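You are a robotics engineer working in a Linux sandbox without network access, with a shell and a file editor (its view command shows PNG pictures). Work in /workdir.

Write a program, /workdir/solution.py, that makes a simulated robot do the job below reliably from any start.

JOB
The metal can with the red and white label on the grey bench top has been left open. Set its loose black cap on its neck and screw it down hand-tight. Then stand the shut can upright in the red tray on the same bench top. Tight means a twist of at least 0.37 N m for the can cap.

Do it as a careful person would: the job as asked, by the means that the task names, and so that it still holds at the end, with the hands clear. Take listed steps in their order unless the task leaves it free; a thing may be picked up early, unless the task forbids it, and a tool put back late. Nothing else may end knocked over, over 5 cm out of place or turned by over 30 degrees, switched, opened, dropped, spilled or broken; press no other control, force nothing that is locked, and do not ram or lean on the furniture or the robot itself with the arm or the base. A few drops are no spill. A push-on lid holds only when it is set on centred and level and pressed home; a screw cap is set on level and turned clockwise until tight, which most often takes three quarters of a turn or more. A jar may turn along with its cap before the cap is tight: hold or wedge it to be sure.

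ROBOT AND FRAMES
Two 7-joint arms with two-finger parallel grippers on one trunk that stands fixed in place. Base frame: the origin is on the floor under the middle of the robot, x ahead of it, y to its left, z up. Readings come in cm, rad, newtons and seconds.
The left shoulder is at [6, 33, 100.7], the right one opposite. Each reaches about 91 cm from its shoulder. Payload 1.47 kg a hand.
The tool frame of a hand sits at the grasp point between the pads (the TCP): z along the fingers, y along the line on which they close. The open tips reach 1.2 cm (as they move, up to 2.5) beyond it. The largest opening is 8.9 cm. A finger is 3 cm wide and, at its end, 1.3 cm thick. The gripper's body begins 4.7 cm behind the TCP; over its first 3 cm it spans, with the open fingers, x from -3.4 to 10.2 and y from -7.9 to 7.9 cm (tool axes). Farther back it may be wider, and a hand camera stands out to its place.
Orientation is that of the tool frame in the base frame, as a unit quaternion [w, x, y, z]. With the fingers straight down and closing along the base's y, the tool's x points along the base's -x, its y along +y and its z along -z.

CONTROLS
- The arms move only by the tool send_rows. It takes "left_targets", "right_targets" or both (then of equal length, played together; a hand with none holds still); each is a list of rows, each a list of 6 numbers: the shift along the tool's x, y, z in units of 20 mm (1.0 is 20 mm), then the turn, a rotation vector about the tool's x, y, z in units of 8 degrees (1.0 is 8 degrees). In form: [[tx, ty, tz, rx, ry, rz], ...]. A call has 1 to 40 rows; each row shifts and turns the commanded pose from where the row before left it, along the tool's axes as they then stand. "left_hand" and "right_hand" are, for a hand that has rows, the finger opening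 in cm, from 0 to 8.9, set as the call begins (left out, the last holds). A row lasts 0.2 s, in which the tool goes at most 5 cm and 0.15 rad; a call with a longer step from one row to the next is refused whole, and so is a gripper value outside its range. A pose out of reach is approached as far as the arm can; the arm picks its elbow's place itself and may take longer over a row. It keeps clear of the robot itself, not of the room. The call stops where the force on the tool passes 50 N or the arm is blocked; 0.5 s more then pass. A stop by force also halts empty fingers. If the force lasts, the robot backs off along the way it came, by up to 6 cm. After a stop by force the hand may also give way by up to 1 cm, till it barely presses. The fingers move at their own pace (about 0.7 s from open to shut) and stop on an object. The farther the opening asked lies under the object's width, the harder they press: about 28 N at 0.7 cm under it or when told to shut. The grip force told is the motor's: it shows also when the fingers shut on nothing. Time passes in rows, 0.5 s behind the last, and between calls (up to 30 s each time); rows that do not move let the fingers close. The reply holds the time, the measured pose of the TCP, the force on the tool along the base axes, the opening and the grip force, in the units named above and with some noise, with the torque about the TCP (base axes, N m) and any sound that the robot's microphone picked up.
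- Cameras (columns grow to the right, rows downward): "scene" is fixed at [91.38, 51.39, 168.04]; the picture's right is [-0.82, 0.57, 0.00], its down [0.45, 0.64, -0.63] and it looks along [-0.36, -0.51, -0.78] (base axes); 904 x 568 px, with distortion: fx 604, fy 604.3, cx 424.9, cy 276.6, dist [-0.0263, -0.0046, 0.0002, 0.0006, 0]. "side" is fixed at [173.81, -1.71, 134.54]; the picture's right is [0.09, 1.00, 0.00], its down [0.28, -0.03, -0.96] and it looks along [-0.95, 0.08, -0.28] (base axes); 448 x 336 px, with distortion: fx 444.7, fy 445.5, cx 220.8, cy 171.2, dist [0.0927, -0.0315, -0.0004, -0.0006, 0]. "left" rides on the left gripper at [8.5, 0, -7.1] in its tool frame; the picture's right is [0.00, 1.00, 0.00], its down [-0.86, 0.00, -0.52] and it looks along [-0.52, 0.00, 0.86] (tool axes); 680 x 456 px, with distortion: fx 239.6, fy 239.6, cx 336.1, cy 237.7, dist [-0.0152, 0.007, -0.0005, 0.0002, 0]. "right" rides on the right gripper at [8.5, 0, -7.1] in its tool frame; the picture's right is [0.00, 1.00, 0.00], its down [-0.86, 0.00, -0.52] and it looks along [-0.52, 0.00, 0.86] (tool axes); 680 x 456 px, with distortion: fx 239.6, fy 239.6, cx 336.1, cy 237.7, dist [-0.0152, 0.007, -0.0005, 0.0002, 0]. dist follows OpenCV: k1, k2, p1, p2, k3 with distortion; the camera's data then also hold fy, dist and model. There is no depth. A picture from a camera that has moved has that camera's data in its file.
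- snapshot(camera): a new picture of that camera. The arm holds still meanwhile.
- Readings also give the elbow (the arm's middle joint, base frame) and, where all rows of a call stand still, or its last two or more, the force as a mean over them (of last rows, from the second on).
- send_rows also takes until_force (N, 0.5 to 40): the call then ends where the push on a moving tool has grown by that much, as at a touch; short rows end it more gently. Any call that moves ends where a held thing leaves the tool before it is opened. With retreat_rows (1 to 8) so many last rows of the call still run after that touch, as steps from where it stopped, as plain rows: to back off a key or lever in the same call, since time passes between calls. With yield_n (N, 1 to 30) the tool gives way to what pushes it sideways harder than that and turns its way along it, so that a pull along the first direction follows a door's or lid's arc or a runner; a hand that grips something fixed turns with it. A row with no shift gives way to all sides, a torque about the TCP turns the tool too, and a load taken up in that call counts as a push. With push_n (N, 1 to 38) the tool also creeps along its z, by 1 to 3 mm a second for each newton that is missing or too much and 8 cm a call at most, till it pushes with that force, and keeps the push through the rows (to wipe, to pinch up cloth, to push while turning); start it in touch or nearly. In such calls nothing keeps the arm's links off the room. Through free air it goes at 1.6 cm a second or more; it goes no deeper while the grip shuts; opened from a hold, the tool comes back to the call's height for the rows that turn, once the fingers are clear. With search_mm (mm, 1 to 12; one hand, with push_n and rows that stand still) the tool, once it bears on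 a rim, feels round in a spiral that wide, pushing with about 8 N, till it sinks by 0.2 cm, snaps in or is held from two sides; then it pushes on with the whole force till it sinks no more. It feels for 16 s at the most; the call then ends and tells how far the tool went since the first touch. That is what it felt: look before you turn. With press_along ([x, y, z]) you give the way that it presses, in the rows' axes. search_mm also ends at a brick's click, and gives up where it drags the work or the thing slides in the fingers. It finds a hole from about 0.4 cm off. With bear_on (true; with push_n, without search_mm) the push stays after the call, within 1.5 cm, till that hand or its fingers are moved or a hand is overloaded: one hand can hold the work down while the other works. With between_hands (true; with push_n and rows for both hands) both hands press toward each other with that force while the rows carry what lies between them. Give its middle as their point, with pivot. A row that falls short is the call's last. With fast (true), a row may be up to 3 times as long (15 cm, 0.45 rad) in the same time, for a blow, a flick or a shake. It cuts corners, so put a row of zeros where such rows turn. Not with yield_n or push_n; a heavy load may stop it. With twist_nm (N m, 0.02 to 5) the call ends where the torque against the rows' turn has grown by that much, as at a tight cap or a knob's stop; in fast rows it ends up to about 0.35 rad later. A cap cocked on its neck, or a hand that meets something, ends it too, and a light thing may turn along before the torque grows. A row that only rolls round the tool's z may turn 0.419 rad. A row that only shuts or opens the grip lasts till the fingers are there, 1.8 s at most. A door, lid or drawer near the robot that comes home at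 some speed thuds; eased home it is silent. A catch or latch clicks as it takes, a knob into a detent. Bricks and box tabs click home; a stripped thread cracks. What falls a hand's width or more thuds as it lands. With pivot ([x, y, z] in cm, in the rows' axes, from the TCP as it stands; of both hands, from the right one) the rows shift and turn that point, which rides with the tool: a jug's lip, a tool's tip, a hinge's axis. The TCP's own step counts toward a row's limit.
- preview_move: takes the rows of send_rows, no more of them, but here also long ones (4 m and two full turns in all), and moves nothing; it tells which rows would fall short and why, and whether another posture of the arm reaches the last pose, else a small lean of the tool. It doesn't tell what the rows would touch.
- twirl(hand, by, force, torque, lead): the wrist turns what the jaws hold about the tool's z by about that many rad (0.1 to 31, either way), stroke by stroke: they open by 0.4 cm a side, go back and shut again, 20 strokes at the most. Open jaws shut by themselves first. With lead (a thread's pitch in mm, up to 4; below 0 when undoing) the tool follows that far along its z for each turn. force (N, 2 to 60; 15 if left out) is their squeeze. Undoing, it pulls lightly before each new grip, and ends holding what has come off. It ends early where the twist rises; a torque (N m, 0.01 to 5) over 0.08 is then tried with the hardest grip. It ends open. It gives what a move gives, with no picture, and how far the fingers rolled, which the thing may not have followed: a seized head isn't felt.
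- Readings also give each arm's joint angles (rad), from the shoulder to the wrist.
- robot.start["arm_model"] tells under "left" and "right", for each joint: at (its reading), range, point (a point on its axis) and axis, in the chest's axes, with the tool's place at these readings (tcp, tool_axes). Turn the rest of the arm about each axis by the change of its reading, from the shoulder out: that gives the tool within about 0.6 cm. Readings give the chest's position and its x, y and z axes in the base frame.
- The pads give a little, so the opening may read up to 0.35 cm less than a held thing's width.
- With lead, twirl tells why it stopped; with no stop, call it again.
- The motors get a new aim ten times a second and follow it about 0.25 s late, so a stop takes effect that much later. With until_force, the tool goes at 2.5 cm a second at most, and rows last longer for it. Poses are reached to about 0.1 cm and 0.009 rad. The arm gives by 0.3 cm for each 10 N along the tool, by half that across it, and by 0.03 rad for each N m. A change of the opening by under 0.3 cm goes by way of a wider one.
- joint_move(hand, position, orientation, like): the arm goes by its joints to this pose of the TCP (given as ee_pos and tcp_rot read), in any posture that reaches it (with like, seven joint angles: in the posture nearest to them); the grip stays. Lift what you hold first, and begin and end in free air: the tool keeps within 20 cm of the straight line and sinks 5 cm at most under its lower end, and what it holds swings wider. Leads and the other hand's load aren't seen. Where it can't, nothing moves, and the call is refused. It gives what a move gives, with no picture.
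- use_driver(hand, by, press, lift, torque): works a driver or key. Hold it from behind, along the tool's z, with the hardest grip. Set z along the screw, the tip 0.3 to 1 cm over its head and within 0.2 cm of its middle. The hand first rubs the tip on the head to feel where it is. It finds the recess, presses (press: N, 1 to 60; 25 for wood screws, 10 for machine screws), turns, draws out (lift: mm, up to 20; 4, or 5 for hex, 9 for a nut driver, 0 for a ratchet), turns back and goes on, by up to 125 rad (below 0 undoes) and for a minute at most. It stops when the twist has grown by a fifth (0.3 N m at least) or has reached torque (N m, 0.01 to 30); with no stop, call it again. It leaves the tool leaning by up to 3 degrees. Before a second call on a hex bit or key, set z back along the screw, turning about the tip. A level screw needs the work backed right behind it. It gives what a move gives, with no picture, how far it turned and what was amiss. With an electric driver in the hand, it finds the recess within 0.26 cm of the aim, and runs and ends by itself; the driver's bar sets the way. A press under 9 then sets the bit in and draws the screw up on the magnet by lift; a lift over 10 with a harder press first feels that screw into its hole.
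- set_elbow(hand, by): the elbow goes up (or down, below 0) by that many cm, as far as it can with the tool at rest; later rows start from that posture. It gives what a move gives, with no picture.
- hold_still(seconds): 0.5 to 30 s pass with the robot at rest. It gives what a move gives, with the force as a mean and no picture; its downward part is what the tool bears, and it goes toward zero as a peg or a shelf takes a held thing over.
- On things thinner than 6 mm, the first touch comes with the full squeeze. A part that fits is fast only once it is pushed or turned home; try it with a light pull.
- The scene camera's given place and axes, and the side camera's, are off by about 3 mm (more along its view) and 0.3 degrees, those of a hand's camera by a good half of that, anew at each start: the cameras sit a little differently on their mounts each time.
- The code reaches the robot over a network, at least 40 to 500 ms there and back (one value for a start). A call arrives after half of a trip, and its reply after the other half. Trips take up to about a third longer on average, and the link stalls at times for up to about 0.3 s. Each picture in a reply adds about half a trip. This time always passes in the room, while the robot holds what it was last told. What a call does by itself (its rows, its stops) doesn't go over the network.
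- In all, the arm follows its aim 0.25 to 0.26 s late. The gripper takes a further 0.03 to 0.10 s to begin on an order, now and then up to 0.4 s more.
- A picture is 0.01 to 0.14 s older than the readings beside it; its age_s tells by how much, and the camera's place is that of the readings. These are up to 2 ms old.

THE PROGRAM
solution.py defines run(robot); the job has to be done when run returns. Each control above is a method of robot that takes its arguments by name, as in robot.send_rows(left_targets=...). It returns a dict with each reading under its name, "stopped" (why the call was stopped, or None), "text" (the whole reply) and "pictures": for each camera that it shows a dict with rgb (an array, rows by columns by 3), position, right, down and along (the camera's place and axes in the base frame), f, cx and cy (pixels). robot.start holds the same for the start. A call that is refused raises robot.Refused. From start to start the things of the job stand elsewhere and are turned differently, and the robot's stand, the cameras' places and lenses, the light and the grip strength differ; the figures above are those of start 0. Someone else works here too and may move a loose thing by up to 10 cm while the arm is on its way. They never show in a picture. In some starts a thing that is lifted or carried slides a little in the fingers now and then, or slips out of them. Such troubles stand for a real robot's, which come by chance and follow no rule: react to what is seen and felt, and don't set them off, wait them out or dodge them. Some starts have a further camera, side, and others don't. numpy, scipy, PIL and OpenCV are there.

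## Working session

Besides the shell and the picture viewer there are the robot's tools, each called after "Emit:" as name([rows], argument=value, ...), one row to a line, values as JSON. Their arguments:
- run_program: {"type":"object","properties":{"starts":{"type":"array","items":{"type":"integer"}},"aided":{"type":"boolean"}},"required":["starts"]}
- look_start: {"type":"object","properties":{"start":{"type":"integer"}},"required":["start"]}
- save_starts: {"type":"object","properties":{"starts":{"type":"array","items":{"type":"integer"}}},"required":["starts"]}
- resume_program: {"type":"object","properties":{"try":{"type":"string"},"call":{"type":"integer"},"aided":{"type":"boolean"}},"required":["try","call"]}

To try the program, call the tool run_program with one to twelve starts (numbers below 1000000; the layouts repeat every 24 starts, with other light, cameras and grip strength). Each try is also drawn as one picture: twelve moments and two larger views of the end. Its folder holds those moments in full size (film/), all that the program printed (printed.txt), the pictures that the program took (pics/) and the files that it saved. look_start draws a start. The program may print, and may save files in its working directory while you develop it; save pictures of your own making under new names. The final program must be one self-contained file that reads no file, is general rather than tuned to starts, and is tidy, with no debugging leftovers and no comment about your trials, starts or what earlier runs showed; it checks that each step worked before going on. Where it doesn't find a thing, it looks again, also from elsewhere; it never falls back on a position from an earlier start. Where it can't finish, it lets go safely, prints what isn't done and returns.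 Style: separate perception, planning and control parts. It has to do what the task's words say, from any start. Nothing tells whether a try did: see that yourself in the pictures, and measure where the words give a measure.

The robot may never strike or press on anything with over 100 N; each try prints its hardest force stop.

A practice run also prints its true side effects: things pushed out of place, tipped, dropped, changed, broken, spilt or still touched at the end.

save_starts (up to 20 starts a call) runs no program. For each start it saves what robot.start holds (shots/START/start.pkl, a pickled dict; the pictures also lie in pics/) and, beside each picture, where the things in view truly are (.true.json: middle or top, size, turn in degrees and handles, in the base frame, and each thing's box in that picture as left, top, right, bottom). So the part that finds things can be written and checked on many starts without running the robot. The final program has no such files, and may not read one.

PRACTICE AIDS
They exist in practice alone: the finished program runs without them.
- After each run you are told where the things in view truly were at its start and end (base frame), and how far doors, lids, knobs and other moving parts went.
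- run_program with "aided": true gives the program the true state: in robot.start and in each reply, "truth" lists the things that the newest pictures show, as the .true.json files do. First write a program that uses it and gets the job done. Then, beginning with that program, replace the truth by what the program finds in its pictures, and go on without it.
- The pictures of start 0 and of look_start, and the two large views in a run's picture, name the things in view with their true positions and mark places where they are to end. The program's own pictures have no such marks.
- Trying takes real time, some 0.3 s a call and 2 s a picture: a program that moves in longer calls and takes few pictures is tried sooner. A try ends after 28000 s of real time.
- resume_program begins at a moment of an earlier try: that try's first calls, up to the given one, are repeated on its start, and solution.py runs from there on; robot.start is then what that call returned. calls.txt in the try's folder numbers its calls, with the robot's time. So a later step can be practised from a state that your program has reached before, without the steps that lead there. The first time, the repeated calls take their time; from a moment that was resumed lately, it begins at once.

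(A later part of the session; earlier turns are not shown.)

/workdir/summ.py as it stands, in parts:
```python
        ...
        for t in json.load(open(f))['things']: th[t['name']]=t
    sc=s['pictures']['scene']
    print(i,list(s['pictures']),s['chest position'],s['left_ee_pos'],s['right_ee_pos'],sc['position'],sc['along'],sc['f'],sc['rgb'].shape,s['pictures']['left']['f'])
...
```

View /workdir/pics/sheet0.png

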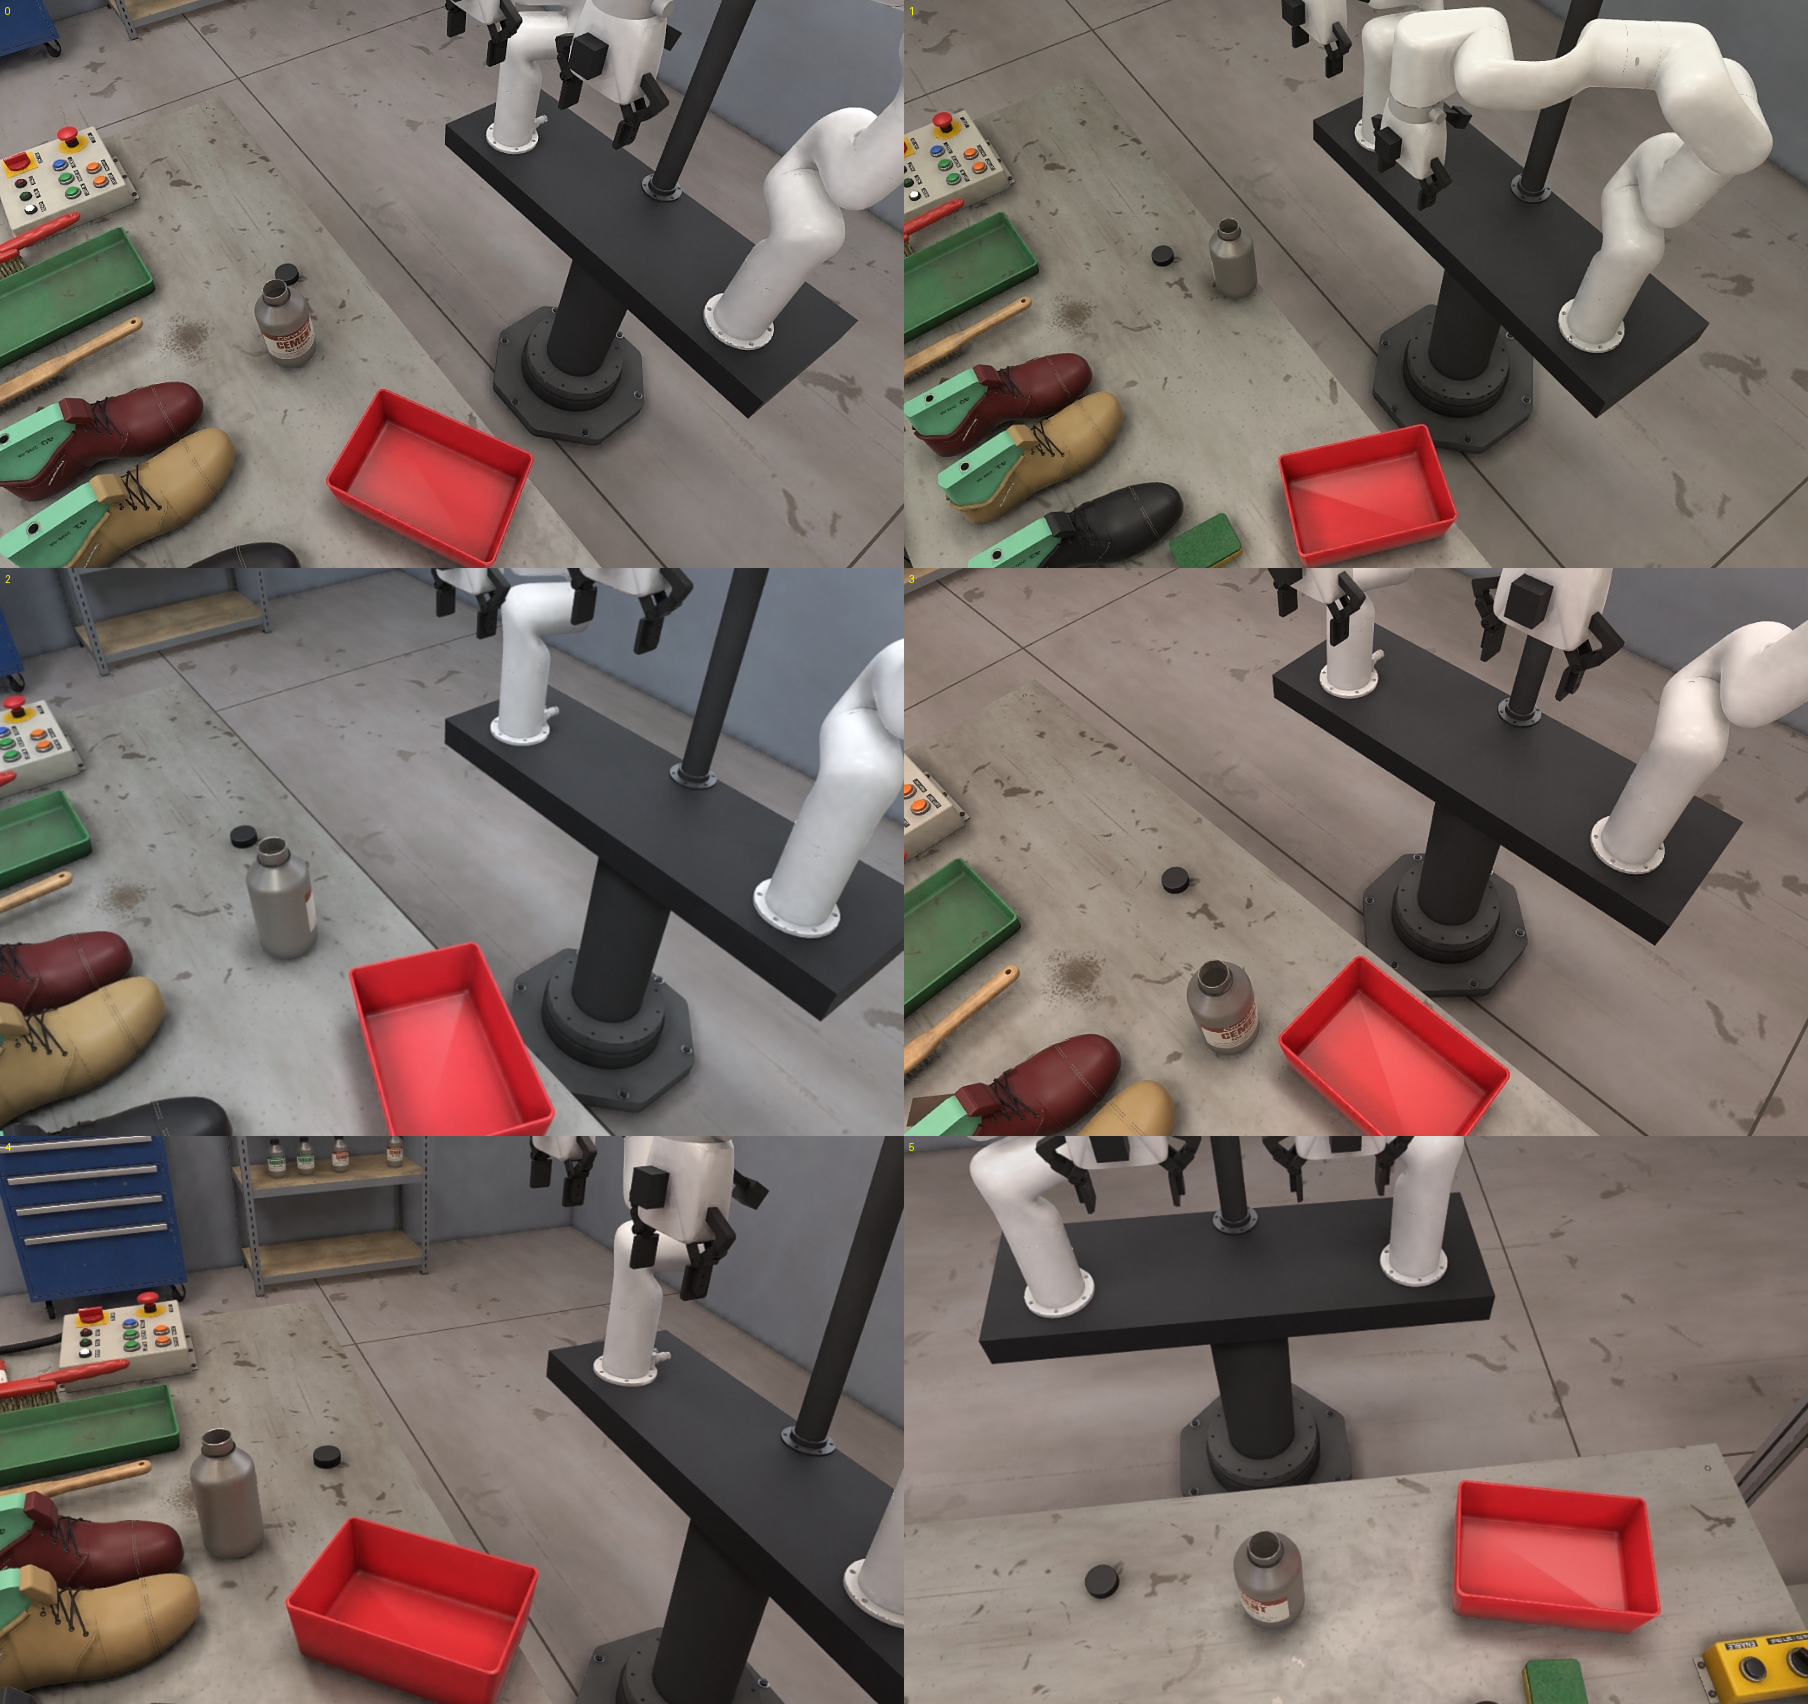

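View /workdir/pics/sheet1.png

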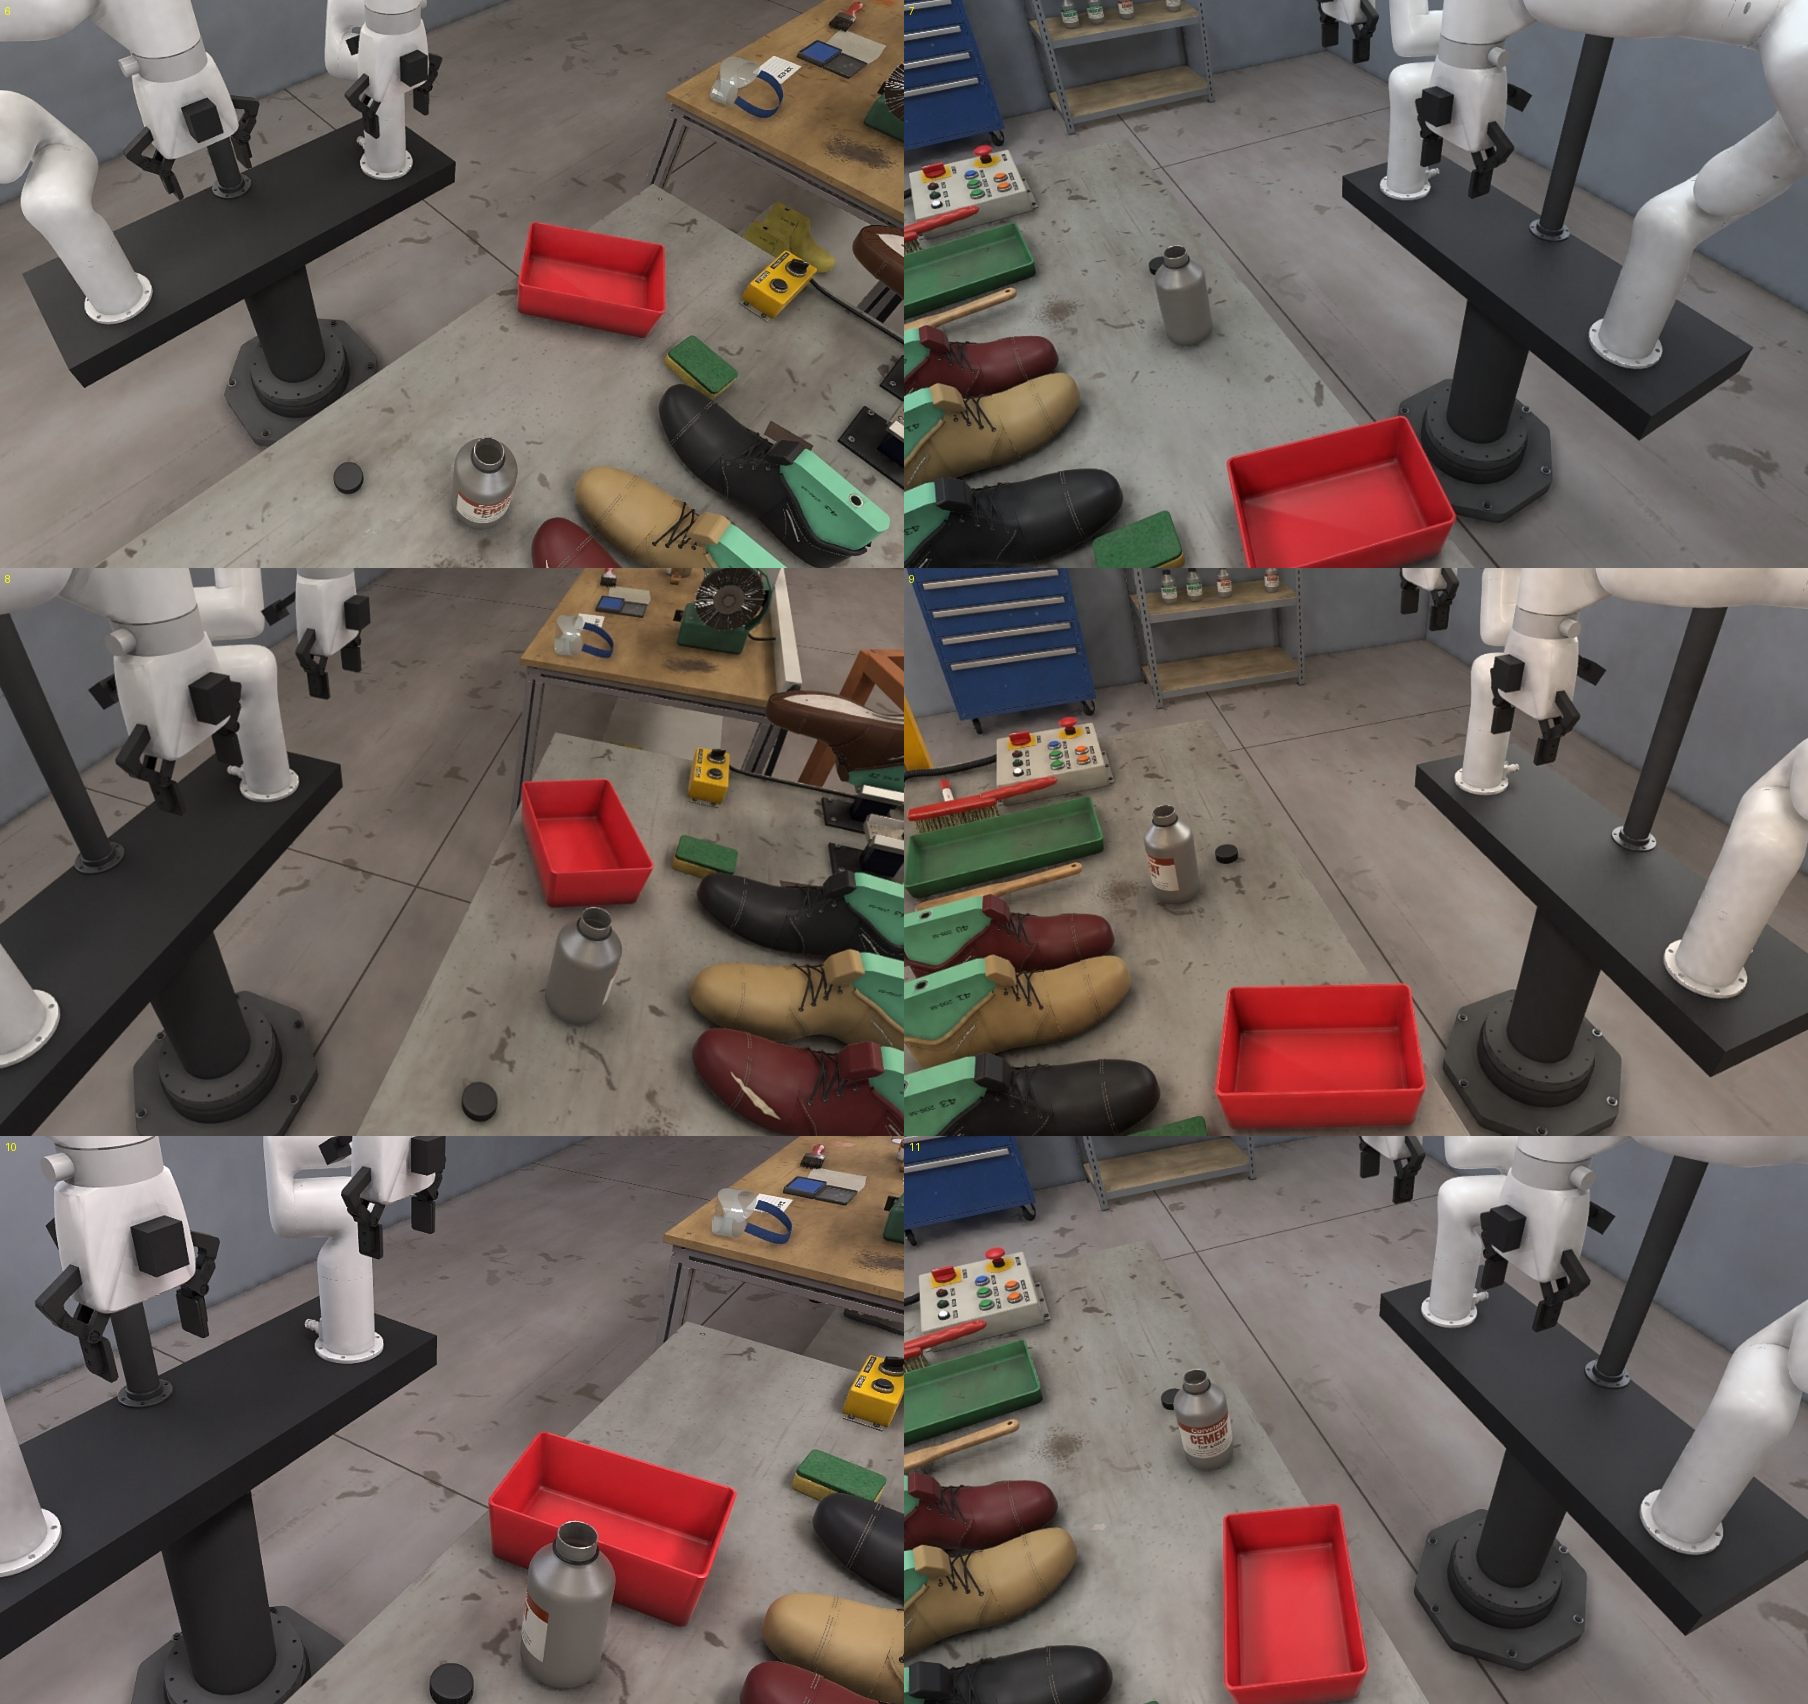

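View /workdir/pics/sheet2.png

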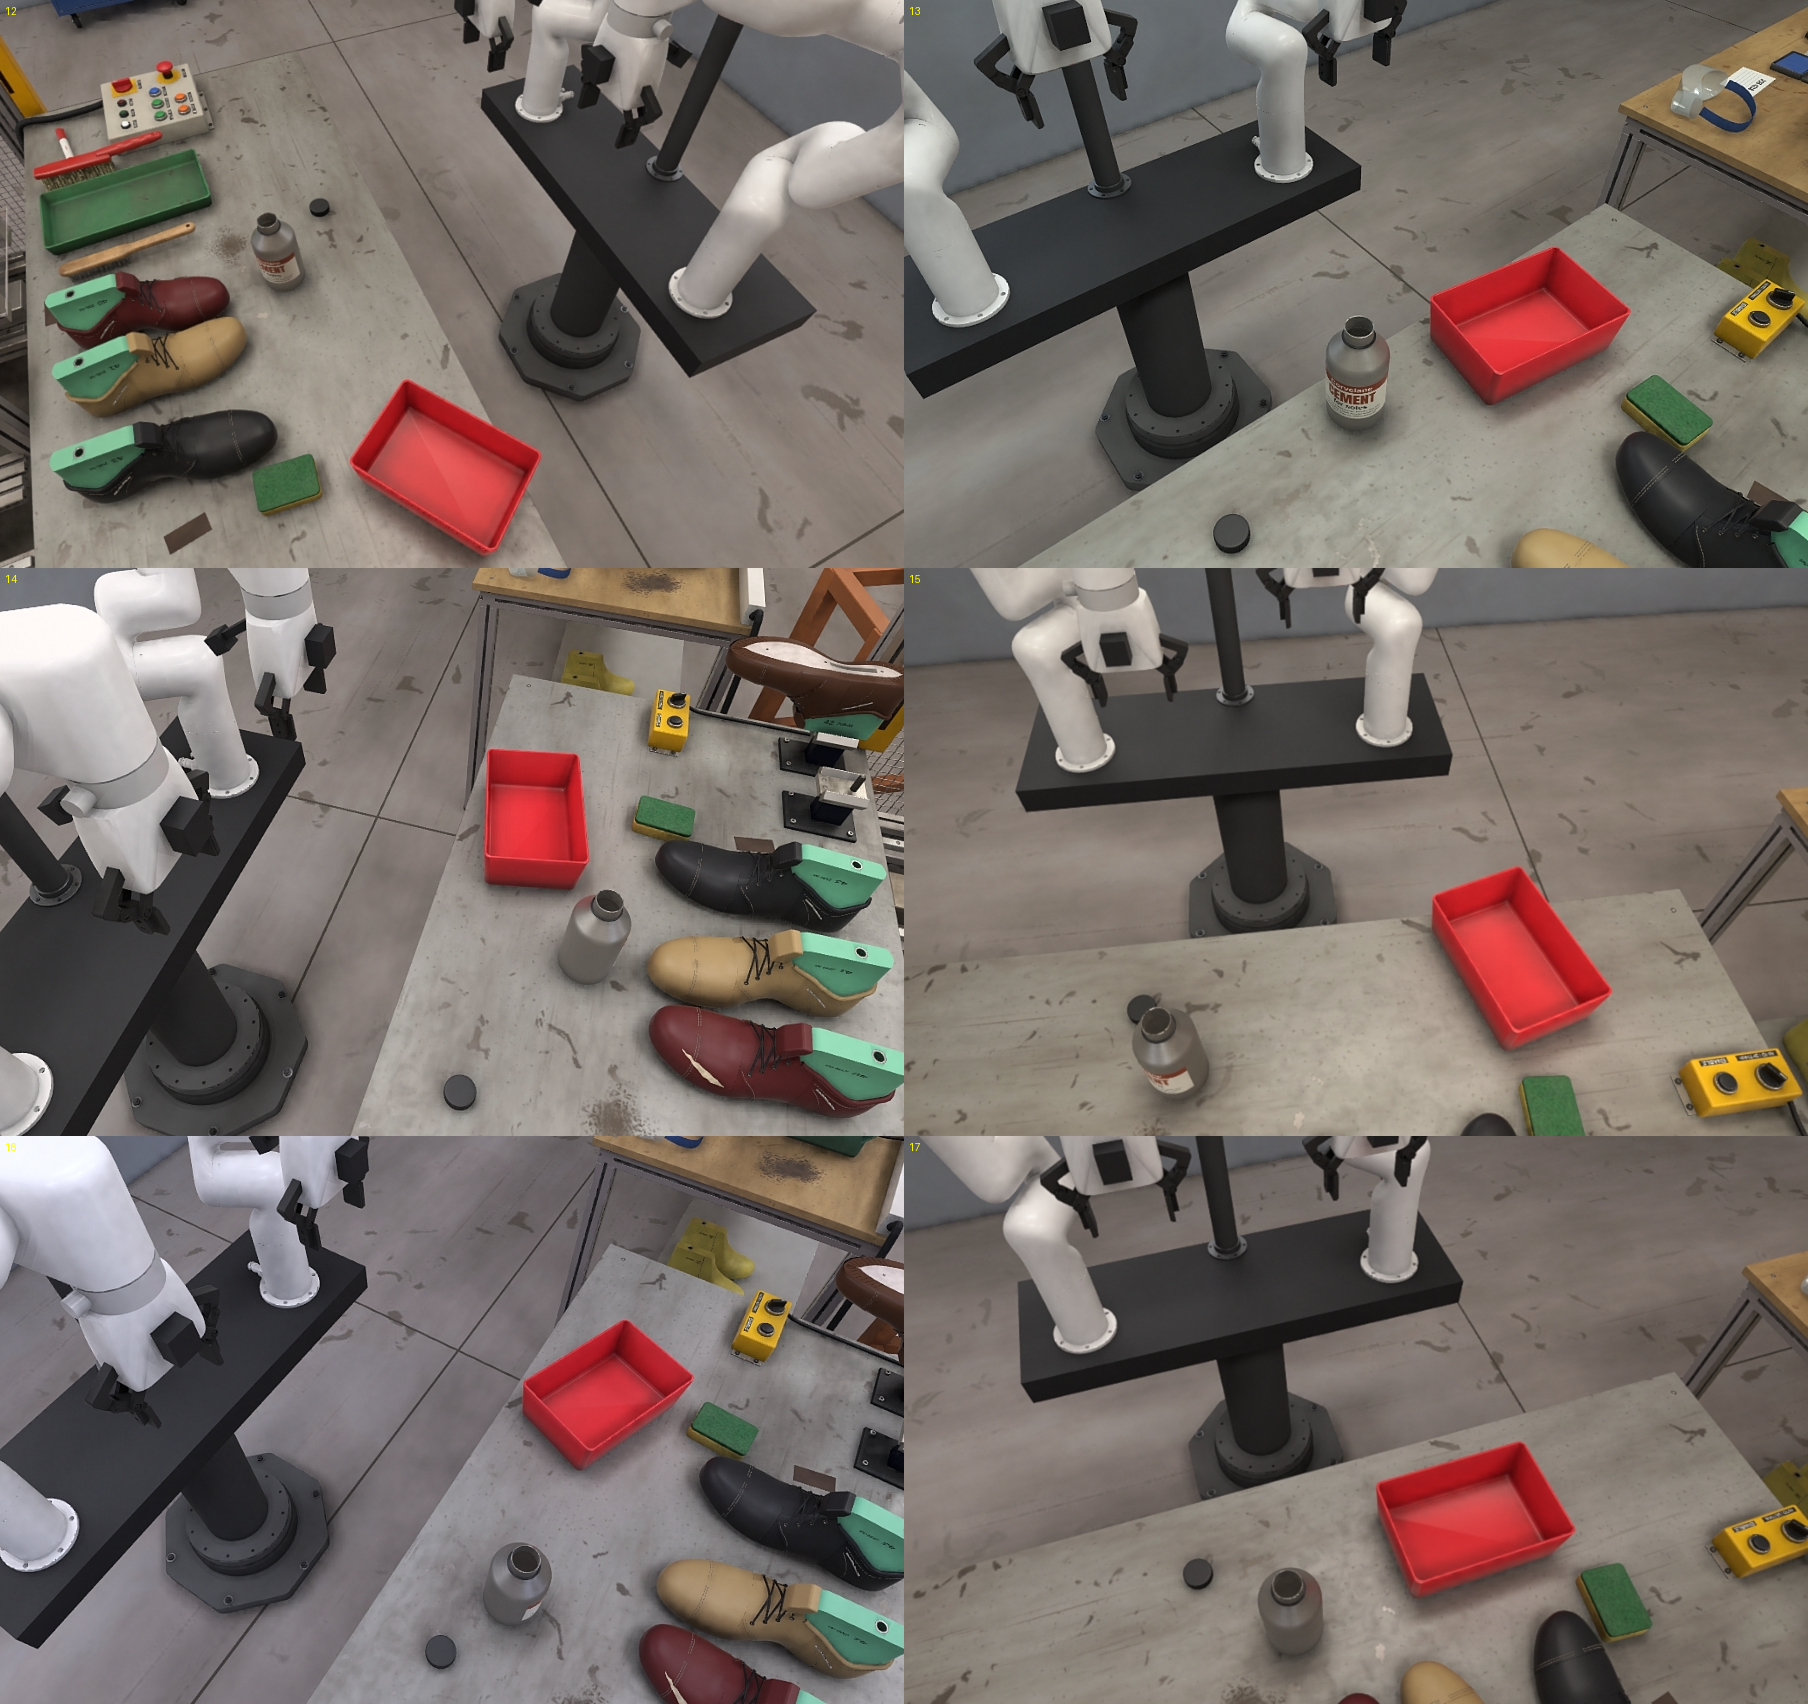

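View /workdir/pics/sheet3.png

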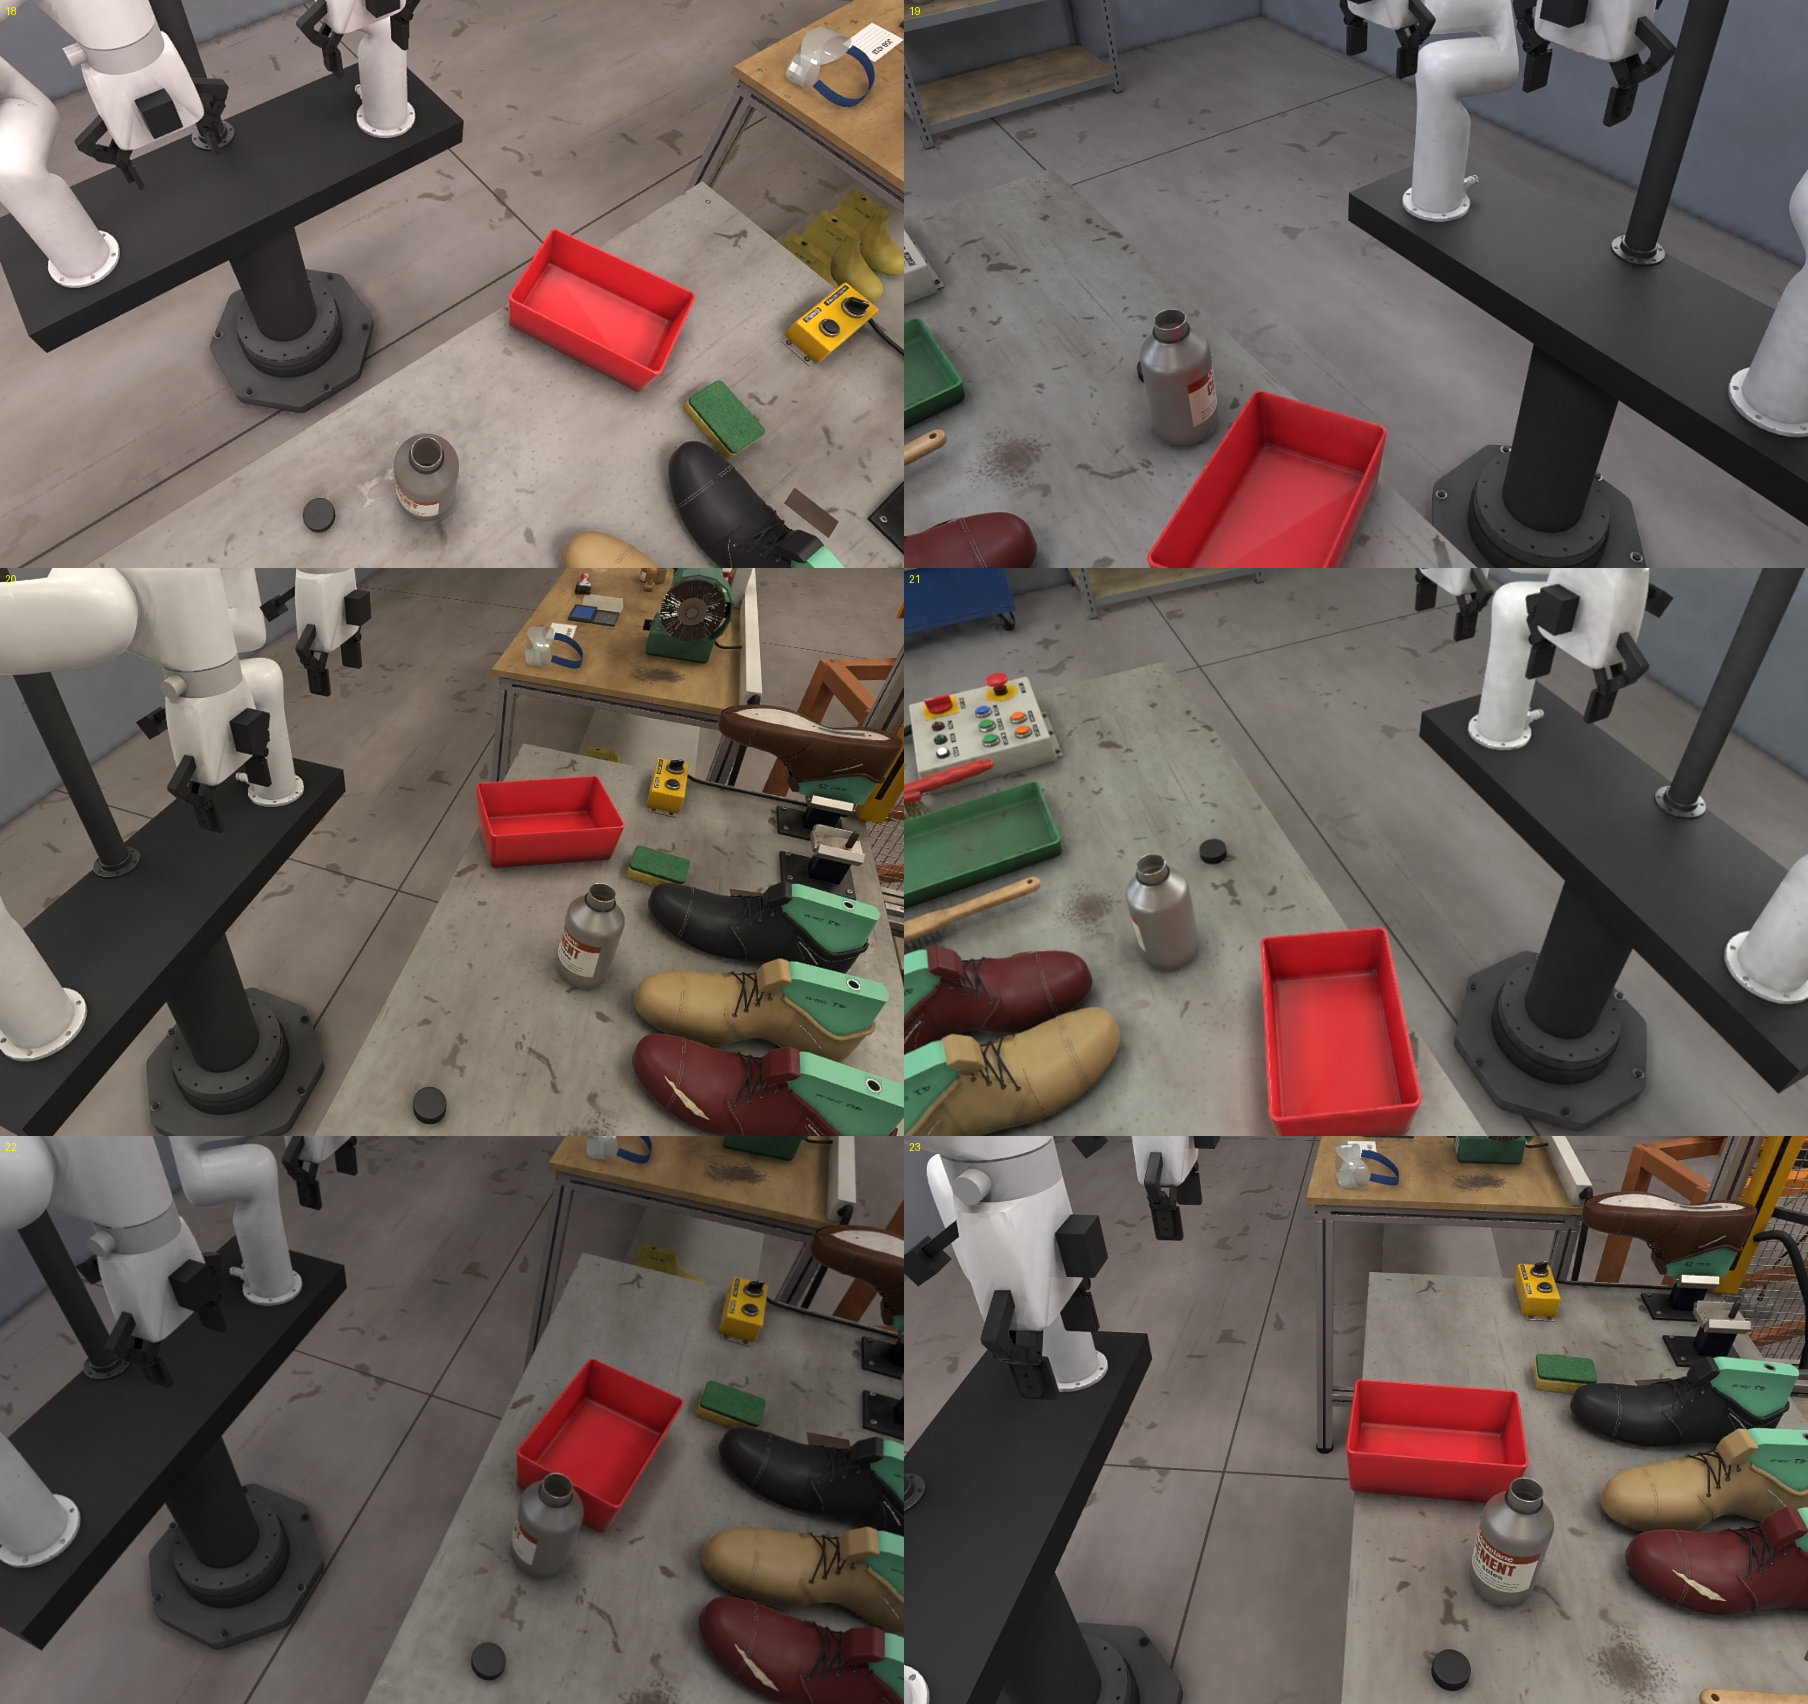

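```bash
cd /workdir; python3 - <<'E'
from PIL import Image
im=Image.new('RGB',(1500,1000))
a=Image.open('shots/10/pics/000_scene.png')
im.paste(a.crop((420,370,640,568)).resize((660,594),Image.LANCZOS),(0,0))
im.paste(a.crop((20,0,240,260)).resize((440,520),Image.LANCZOS),(660,0))
a=Image.open('shots/23/pics/000_scene.png')
im.paste(a.crop((0,0,200,270)).resize((400,540),Image.LANCZOS),(1100,0))
for k,i in enumerate([1,4,10]):
    a=Image.open(f'shots/{i}/pics/000_side.png')
    im.paste(a,(k*460,620))
im.save('pics/z.png')
E
```

```text
(no output)
```

View /workdir/pics/z.png

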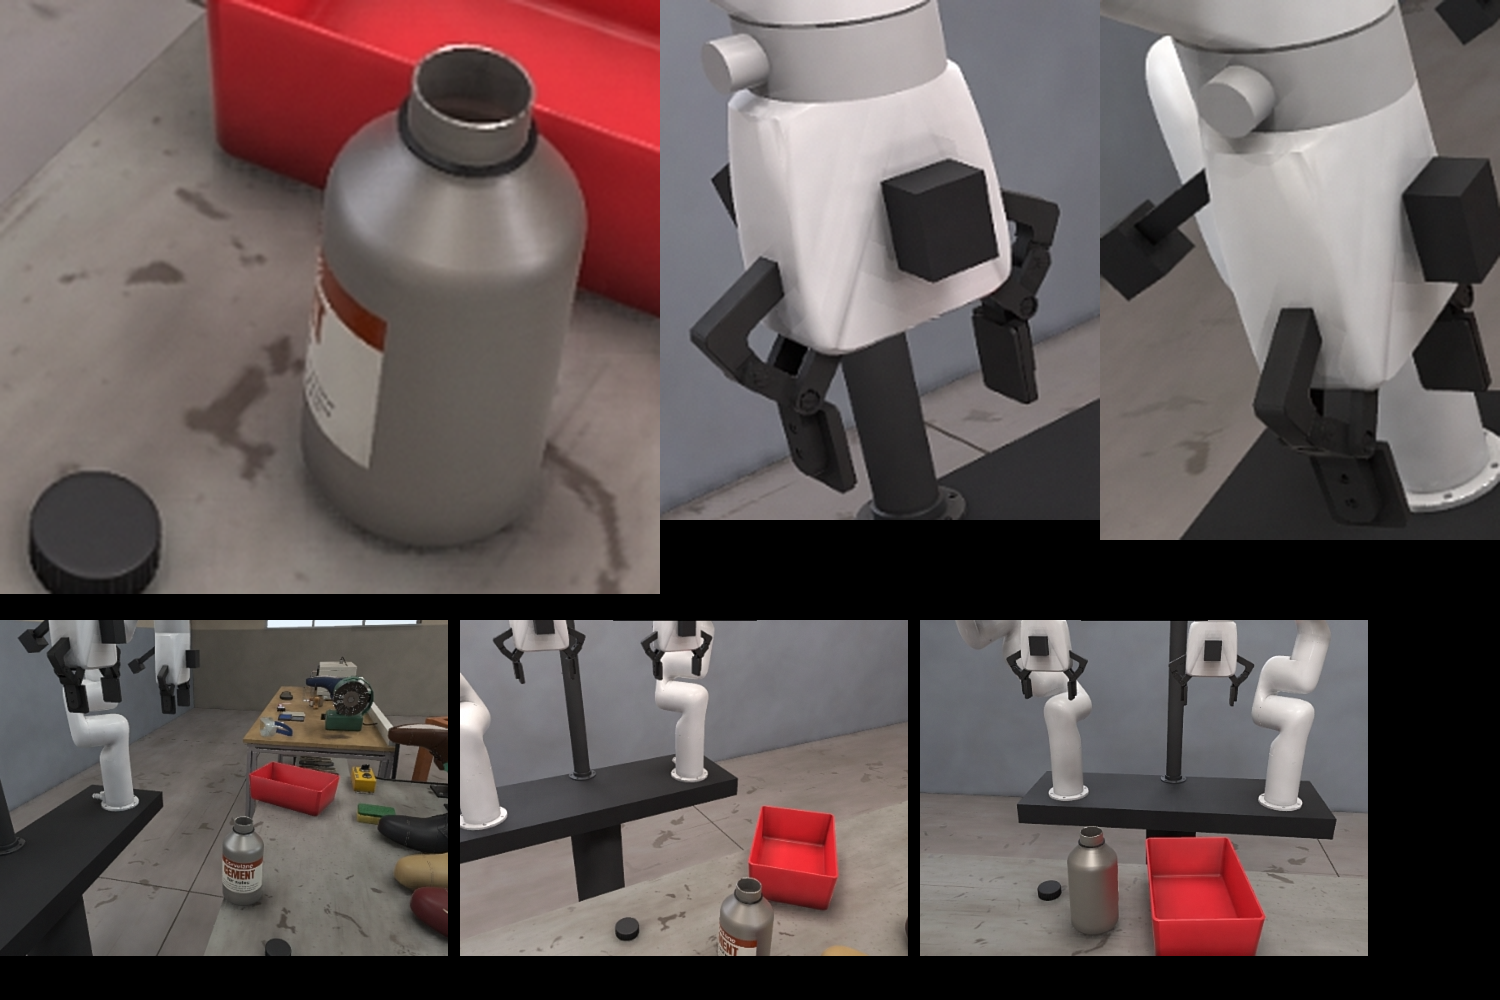

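```bash
mkdir -p /workdir/dev; cd /workdir/dev; cat > base.py <<'E'
import numpy as np, cv2, pickle, time
from scipy.spatial.transform import Rotation as Rot
np.set_printoptions(precision=2,suppress=True,linewidth=150)

def quat_to_R(q): return Rot.from_quat([q[1],q[2],q[3],q[0]]).as_matrix()
def R_to_quat(R):
    x,y,z,w=Rot.from_matrix(R).as_quat(); return [float(w),float(x),float(y),float(z)]
def tool_R(heading,lean,roll=0.0):
    """heading: azimuth; lean: 0 = fingers down, 90 = level; roll about the fingers; degrees"""
    return (Rot.from_euler('z',heading,degrees=True)*Rot.from_euler('y',180-lean,degrees=True)*Rot.from_euler('z',roll,degrees=True)).as_matrix()

class Kin:
    def __init__(s,start,hand):
        m=start['arm_model'][hand]
        A=np.array(start['chest axes']).T; c=np.array(start['chest position'])
        s.at=np.array(m['at']); s.rng=np.array(m['range'])
        s.pt=np.array(m['point'])@A.T+c; s.ax=np.array(m['axis'])@A.T
        s.ax/=np.linalg.norm(s.ax,axis=1)[:,None]
        s.tcp=A@np.array(m['tcp'])+c; s.R0=A@np.array(m['tool_axes']).T
    def fk(s,q):
        R=np.eye(3); t=np.zeros(3); P=[];Ax=[]
        for i in range(7):
            P.append(R@s.pt[i]+t); Ax.append(R@s.ax[i])
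            Ri=cv2.Rodrigues(s.ax[i]*(q[i]-s.at[i]))[0]
            t=t+R@(s.pt[i]-Ri@s.pt[i]); R=R@Ri
        return R@s.tcp+t,R@s.R0,np.array(P),np.array(Ax)
    def ik(s,p,R,q0,iters=100):
        q=np.array(q0,float)
        for _ in range(iters):
            pp,RR,P,Ax=s.fk(q)
            e=np.r_[p-pp,20*cv2.Rodrigues(R@RR.T)[0].ravel()]
            if np.linalg.norm(e)<0.02: break
            J=np.vstack([np.cross(Ax,pp-P).T,20*Ax.T])
            dq=J.T@np.linalg.solve(J@J.T+4*np.eye(6),e)
            dq*=min(1,0.3/np.abs(dq).max())
            q=np.clip(q+dq,s.rng[:,0]+.05,s.rng[:,1]-.05)
        return q,np.linalg.norm(e)

class Arm:
    def __init__(s,robot,hand,state):
        s.r=robot;s.h=hand;s.S=state
        s.cp,s.cR=s.pose()
    def get(s,k): return np.array(s.S[s.h+'_'+k])
    def pose(s): return s.get('ee_pos'),quat_to_R(s.get('tcp_rot'))
    def upd(s,rep,tag=''):
        s.S.update(rep)
        p,R=s.pose()
        print(f"[{rep['t']:.1f}] {s.h} {tag} p={p} err={p-s.cp} aerr={np.degrees(Rot.from_matrix(R@s.cR.T).as_rotvec())} F={s.get('wrist_force')} T={s.get('torque')} w={s.get('width')} g={s.get('grip_force')} q={s.get('joint angles')} stop={rep['stopped']}")
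        return rep
    def send(s,rows,width=None,tag='',**kw):
        a={s.h+'_targets':[list(map(float,r)) for r in rows]}
        if width is not None: a[s.h+'_hand']=width
        rep=s.r.send_rows(**a,**kw)
        s.upd(rep,tag)
        if rep['stopped']: s.cp,s.cR=s.pose()
        return rep
    def rows(s,p,R,step=3.0,astep=0.12):
        p0,R0=s.cp,s.cR
        rv=Rot.from_matrix(R0.T@R).as_rotvec()
        n=int(max(1,np.ceil(np.linalg.norm(p-p0)/step),np.ceil(np.linalg.norm(rv)/astep)))
        out=[];Rc=R0
        dR=Rot.from_rotvec(rv/n).as_matrix()
        for i in range(n):
            out.append(np.r_[Rc.T@(p-p0)/n/2,np.degrees(rv/n)/8]); Rc=Rc@dR
        return out
    def move(s,p=None,R=None,width=None,step=3.0,astep=0.12,tag='',**kw):
        p=s.cp if p is None else np.array(p,float); R=s.cR if R is None else R
        rows=s.rows(p,R,step,astep)
        s.cp,s.cR=p,R
        for i in range(0,len(rows),40):
            rep=s.send(rows[i:i+40],width,tag,**kw)
            if rep['stopped']: break
        return rep
    def grip(s,w,n=4): return s.send([[0]*6]*n,w,'grip')
    def jm(s,p,R,like=None):
        kw={} if like is None else {'like':[float(x) for x in like]}
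        rep=s.r.joint_move(hand=s.h,position=[float(x) for x in p],orientation=R_to_quat(R),**kw)
        s.cp,s.cR=np.array(p,float),R
        s.upd(rep,'jm'); return rep
def snap(robot,cam):
    return robot.snapshot(camera=cam)['pictures'][cam]
def project(pic,P):
    P=np.asarray(P,float)-pic['position']
    z=P@pic['along']; x=P@pic['right']/z; y=P@pic['down']/z
    k1,k2,p1,p2,k3=pic.get('dist',[0]*5); r2=x*x+y*y; d=1+r2*(k1+r2*(k2+r2*k3))
    u=x*d+2*p1*x*y+p2*(r2+2*x*x); v=y*d+p1*(r2+2*y*y)+2*p2*x*y
    return np.stack([pic['f']*u+pic['cx'],pic.get('fy',pic['f'])*v+pic['cy']],-1)
def rays(pic,uv):
    K=np.array([[pic['f'],0,pic['cx']],[0,pic.get('fy',pic['f']),pic['cy']],[0,0,1]])
    n=cv2.undistortPoints(np.asarray(uv,float).reshape(-1,1,2),K,np.array(pic.get('dist',[0]*5),float)).reshape(-1,2)
    return n[:,:1]*pic['right']+n[:,1:]*pic['down']+pic['along']
def on_plane(pic,uv,z):
    d=rays(pic,uv); return pic['position']+d*((z-pic['position'][2])/d[:,2:])
E
cat > reach.py <<'E'
from base import *
s=pickle.load(open('../shots/0/start.pkl','rb'))
for hand in ('right','left'):
    k=Kin(s,hand); sh=k.pt[0]
    for lean in (0,20,35,50,65):
        o=[]
        for z in (81,90,96,100,106,112):
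            q=k.at; best=0
            for d in np.arange(50,95,1.):
                h=20 if hand=='right' else -20
                p=np.array([sh[0]+d*np.cos(np.radians(h)),sh[1]+d*np.sin(np.radians(h)),z])
                q,e=k.ik(p,tool_R(h,lean),q)
                if e>0.1: break
                best=d
            o.append(best)
        print(hand,lean,o)
# top views
import json
out=[]
for i in range(24):
    s=pickle.load(open(f'../shots/{i}/start.pkl','rb'))
    X,Y=np.meshgrid(np.arange(45,110,.4),np.arange(70,-50,-.4),indexing='ij')
    pic=s['pictures']['scene']
    uv=project(pic,np.stack([X,Y,80+0*X],-1)).astype(np.float32)
    im=cv2.remap(pic['rgb'],uv[...,0],uv[...,1],cv2.INTER_LINEAR)[::-1].copy()
    for x in (50,60,70,80,90): cv2.line(im,(0,int((110-x)/.4)),(8,int((110-x)/.4)),(255,255,0))
    cv2.line(im,(0,int((110-55)/.4)),(300,int((110-55)/.4)),(0,255,255))
    cv2.putText(im,str(i),(5,15),0,.5,(255,255,0))
    out.append(im)
im=np.vstack([np.hstack(out[k:k+6]) for k in range(0,24,6)])
cv2.imwrite('../pics/z.png',im[...,::-1])
E
python3 reach.py
```

```text
right 0 [np.float64(72.0), 0, 0, 0, 0, 0]
right 20 [np.float64(80.0), 0, np.float64(74.0), np.float64(74.0), np.float64(72.0), np.float64(69.0)]
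right 35 [np.float64(85.0), np.float64(50.0), np.float64(54.0), np.float64(57.0), np.float64(78.0), np.float64(76.0)]
right 50 [np.float64(87.0), 0, np.float64(53.0), np.float64(87.0), np.float64(60.0), np.float64(81.0)]
right 65 [np.float64(88.0), np.float64(90.0), 0, np.float64(81.0), np.float64(58.0), np.float64(62.0)]
left 0 [np.float64(72.0), 0, 0, 0, 0, 0]
left 20 [np.float64(80.0), 0, 0, 0, np.float64(72.0), np.float64(69.0)]
left 35 [np.float64(85.0), np.float64(50.0), np.float64(53.0), np.float64(55.0), np.float64(78.0), np.float64(76.0)]
left 50 [np.float64(87.0), 0, np.float64(53.0), np.float64(87.0), np.float64(60.0), np.float64(61.0)]
left 65 [np.float64(88.0), np.float64(90.0), 0, np.float64(81.0), np.float64(58.0), np.float64(62.0)]
```

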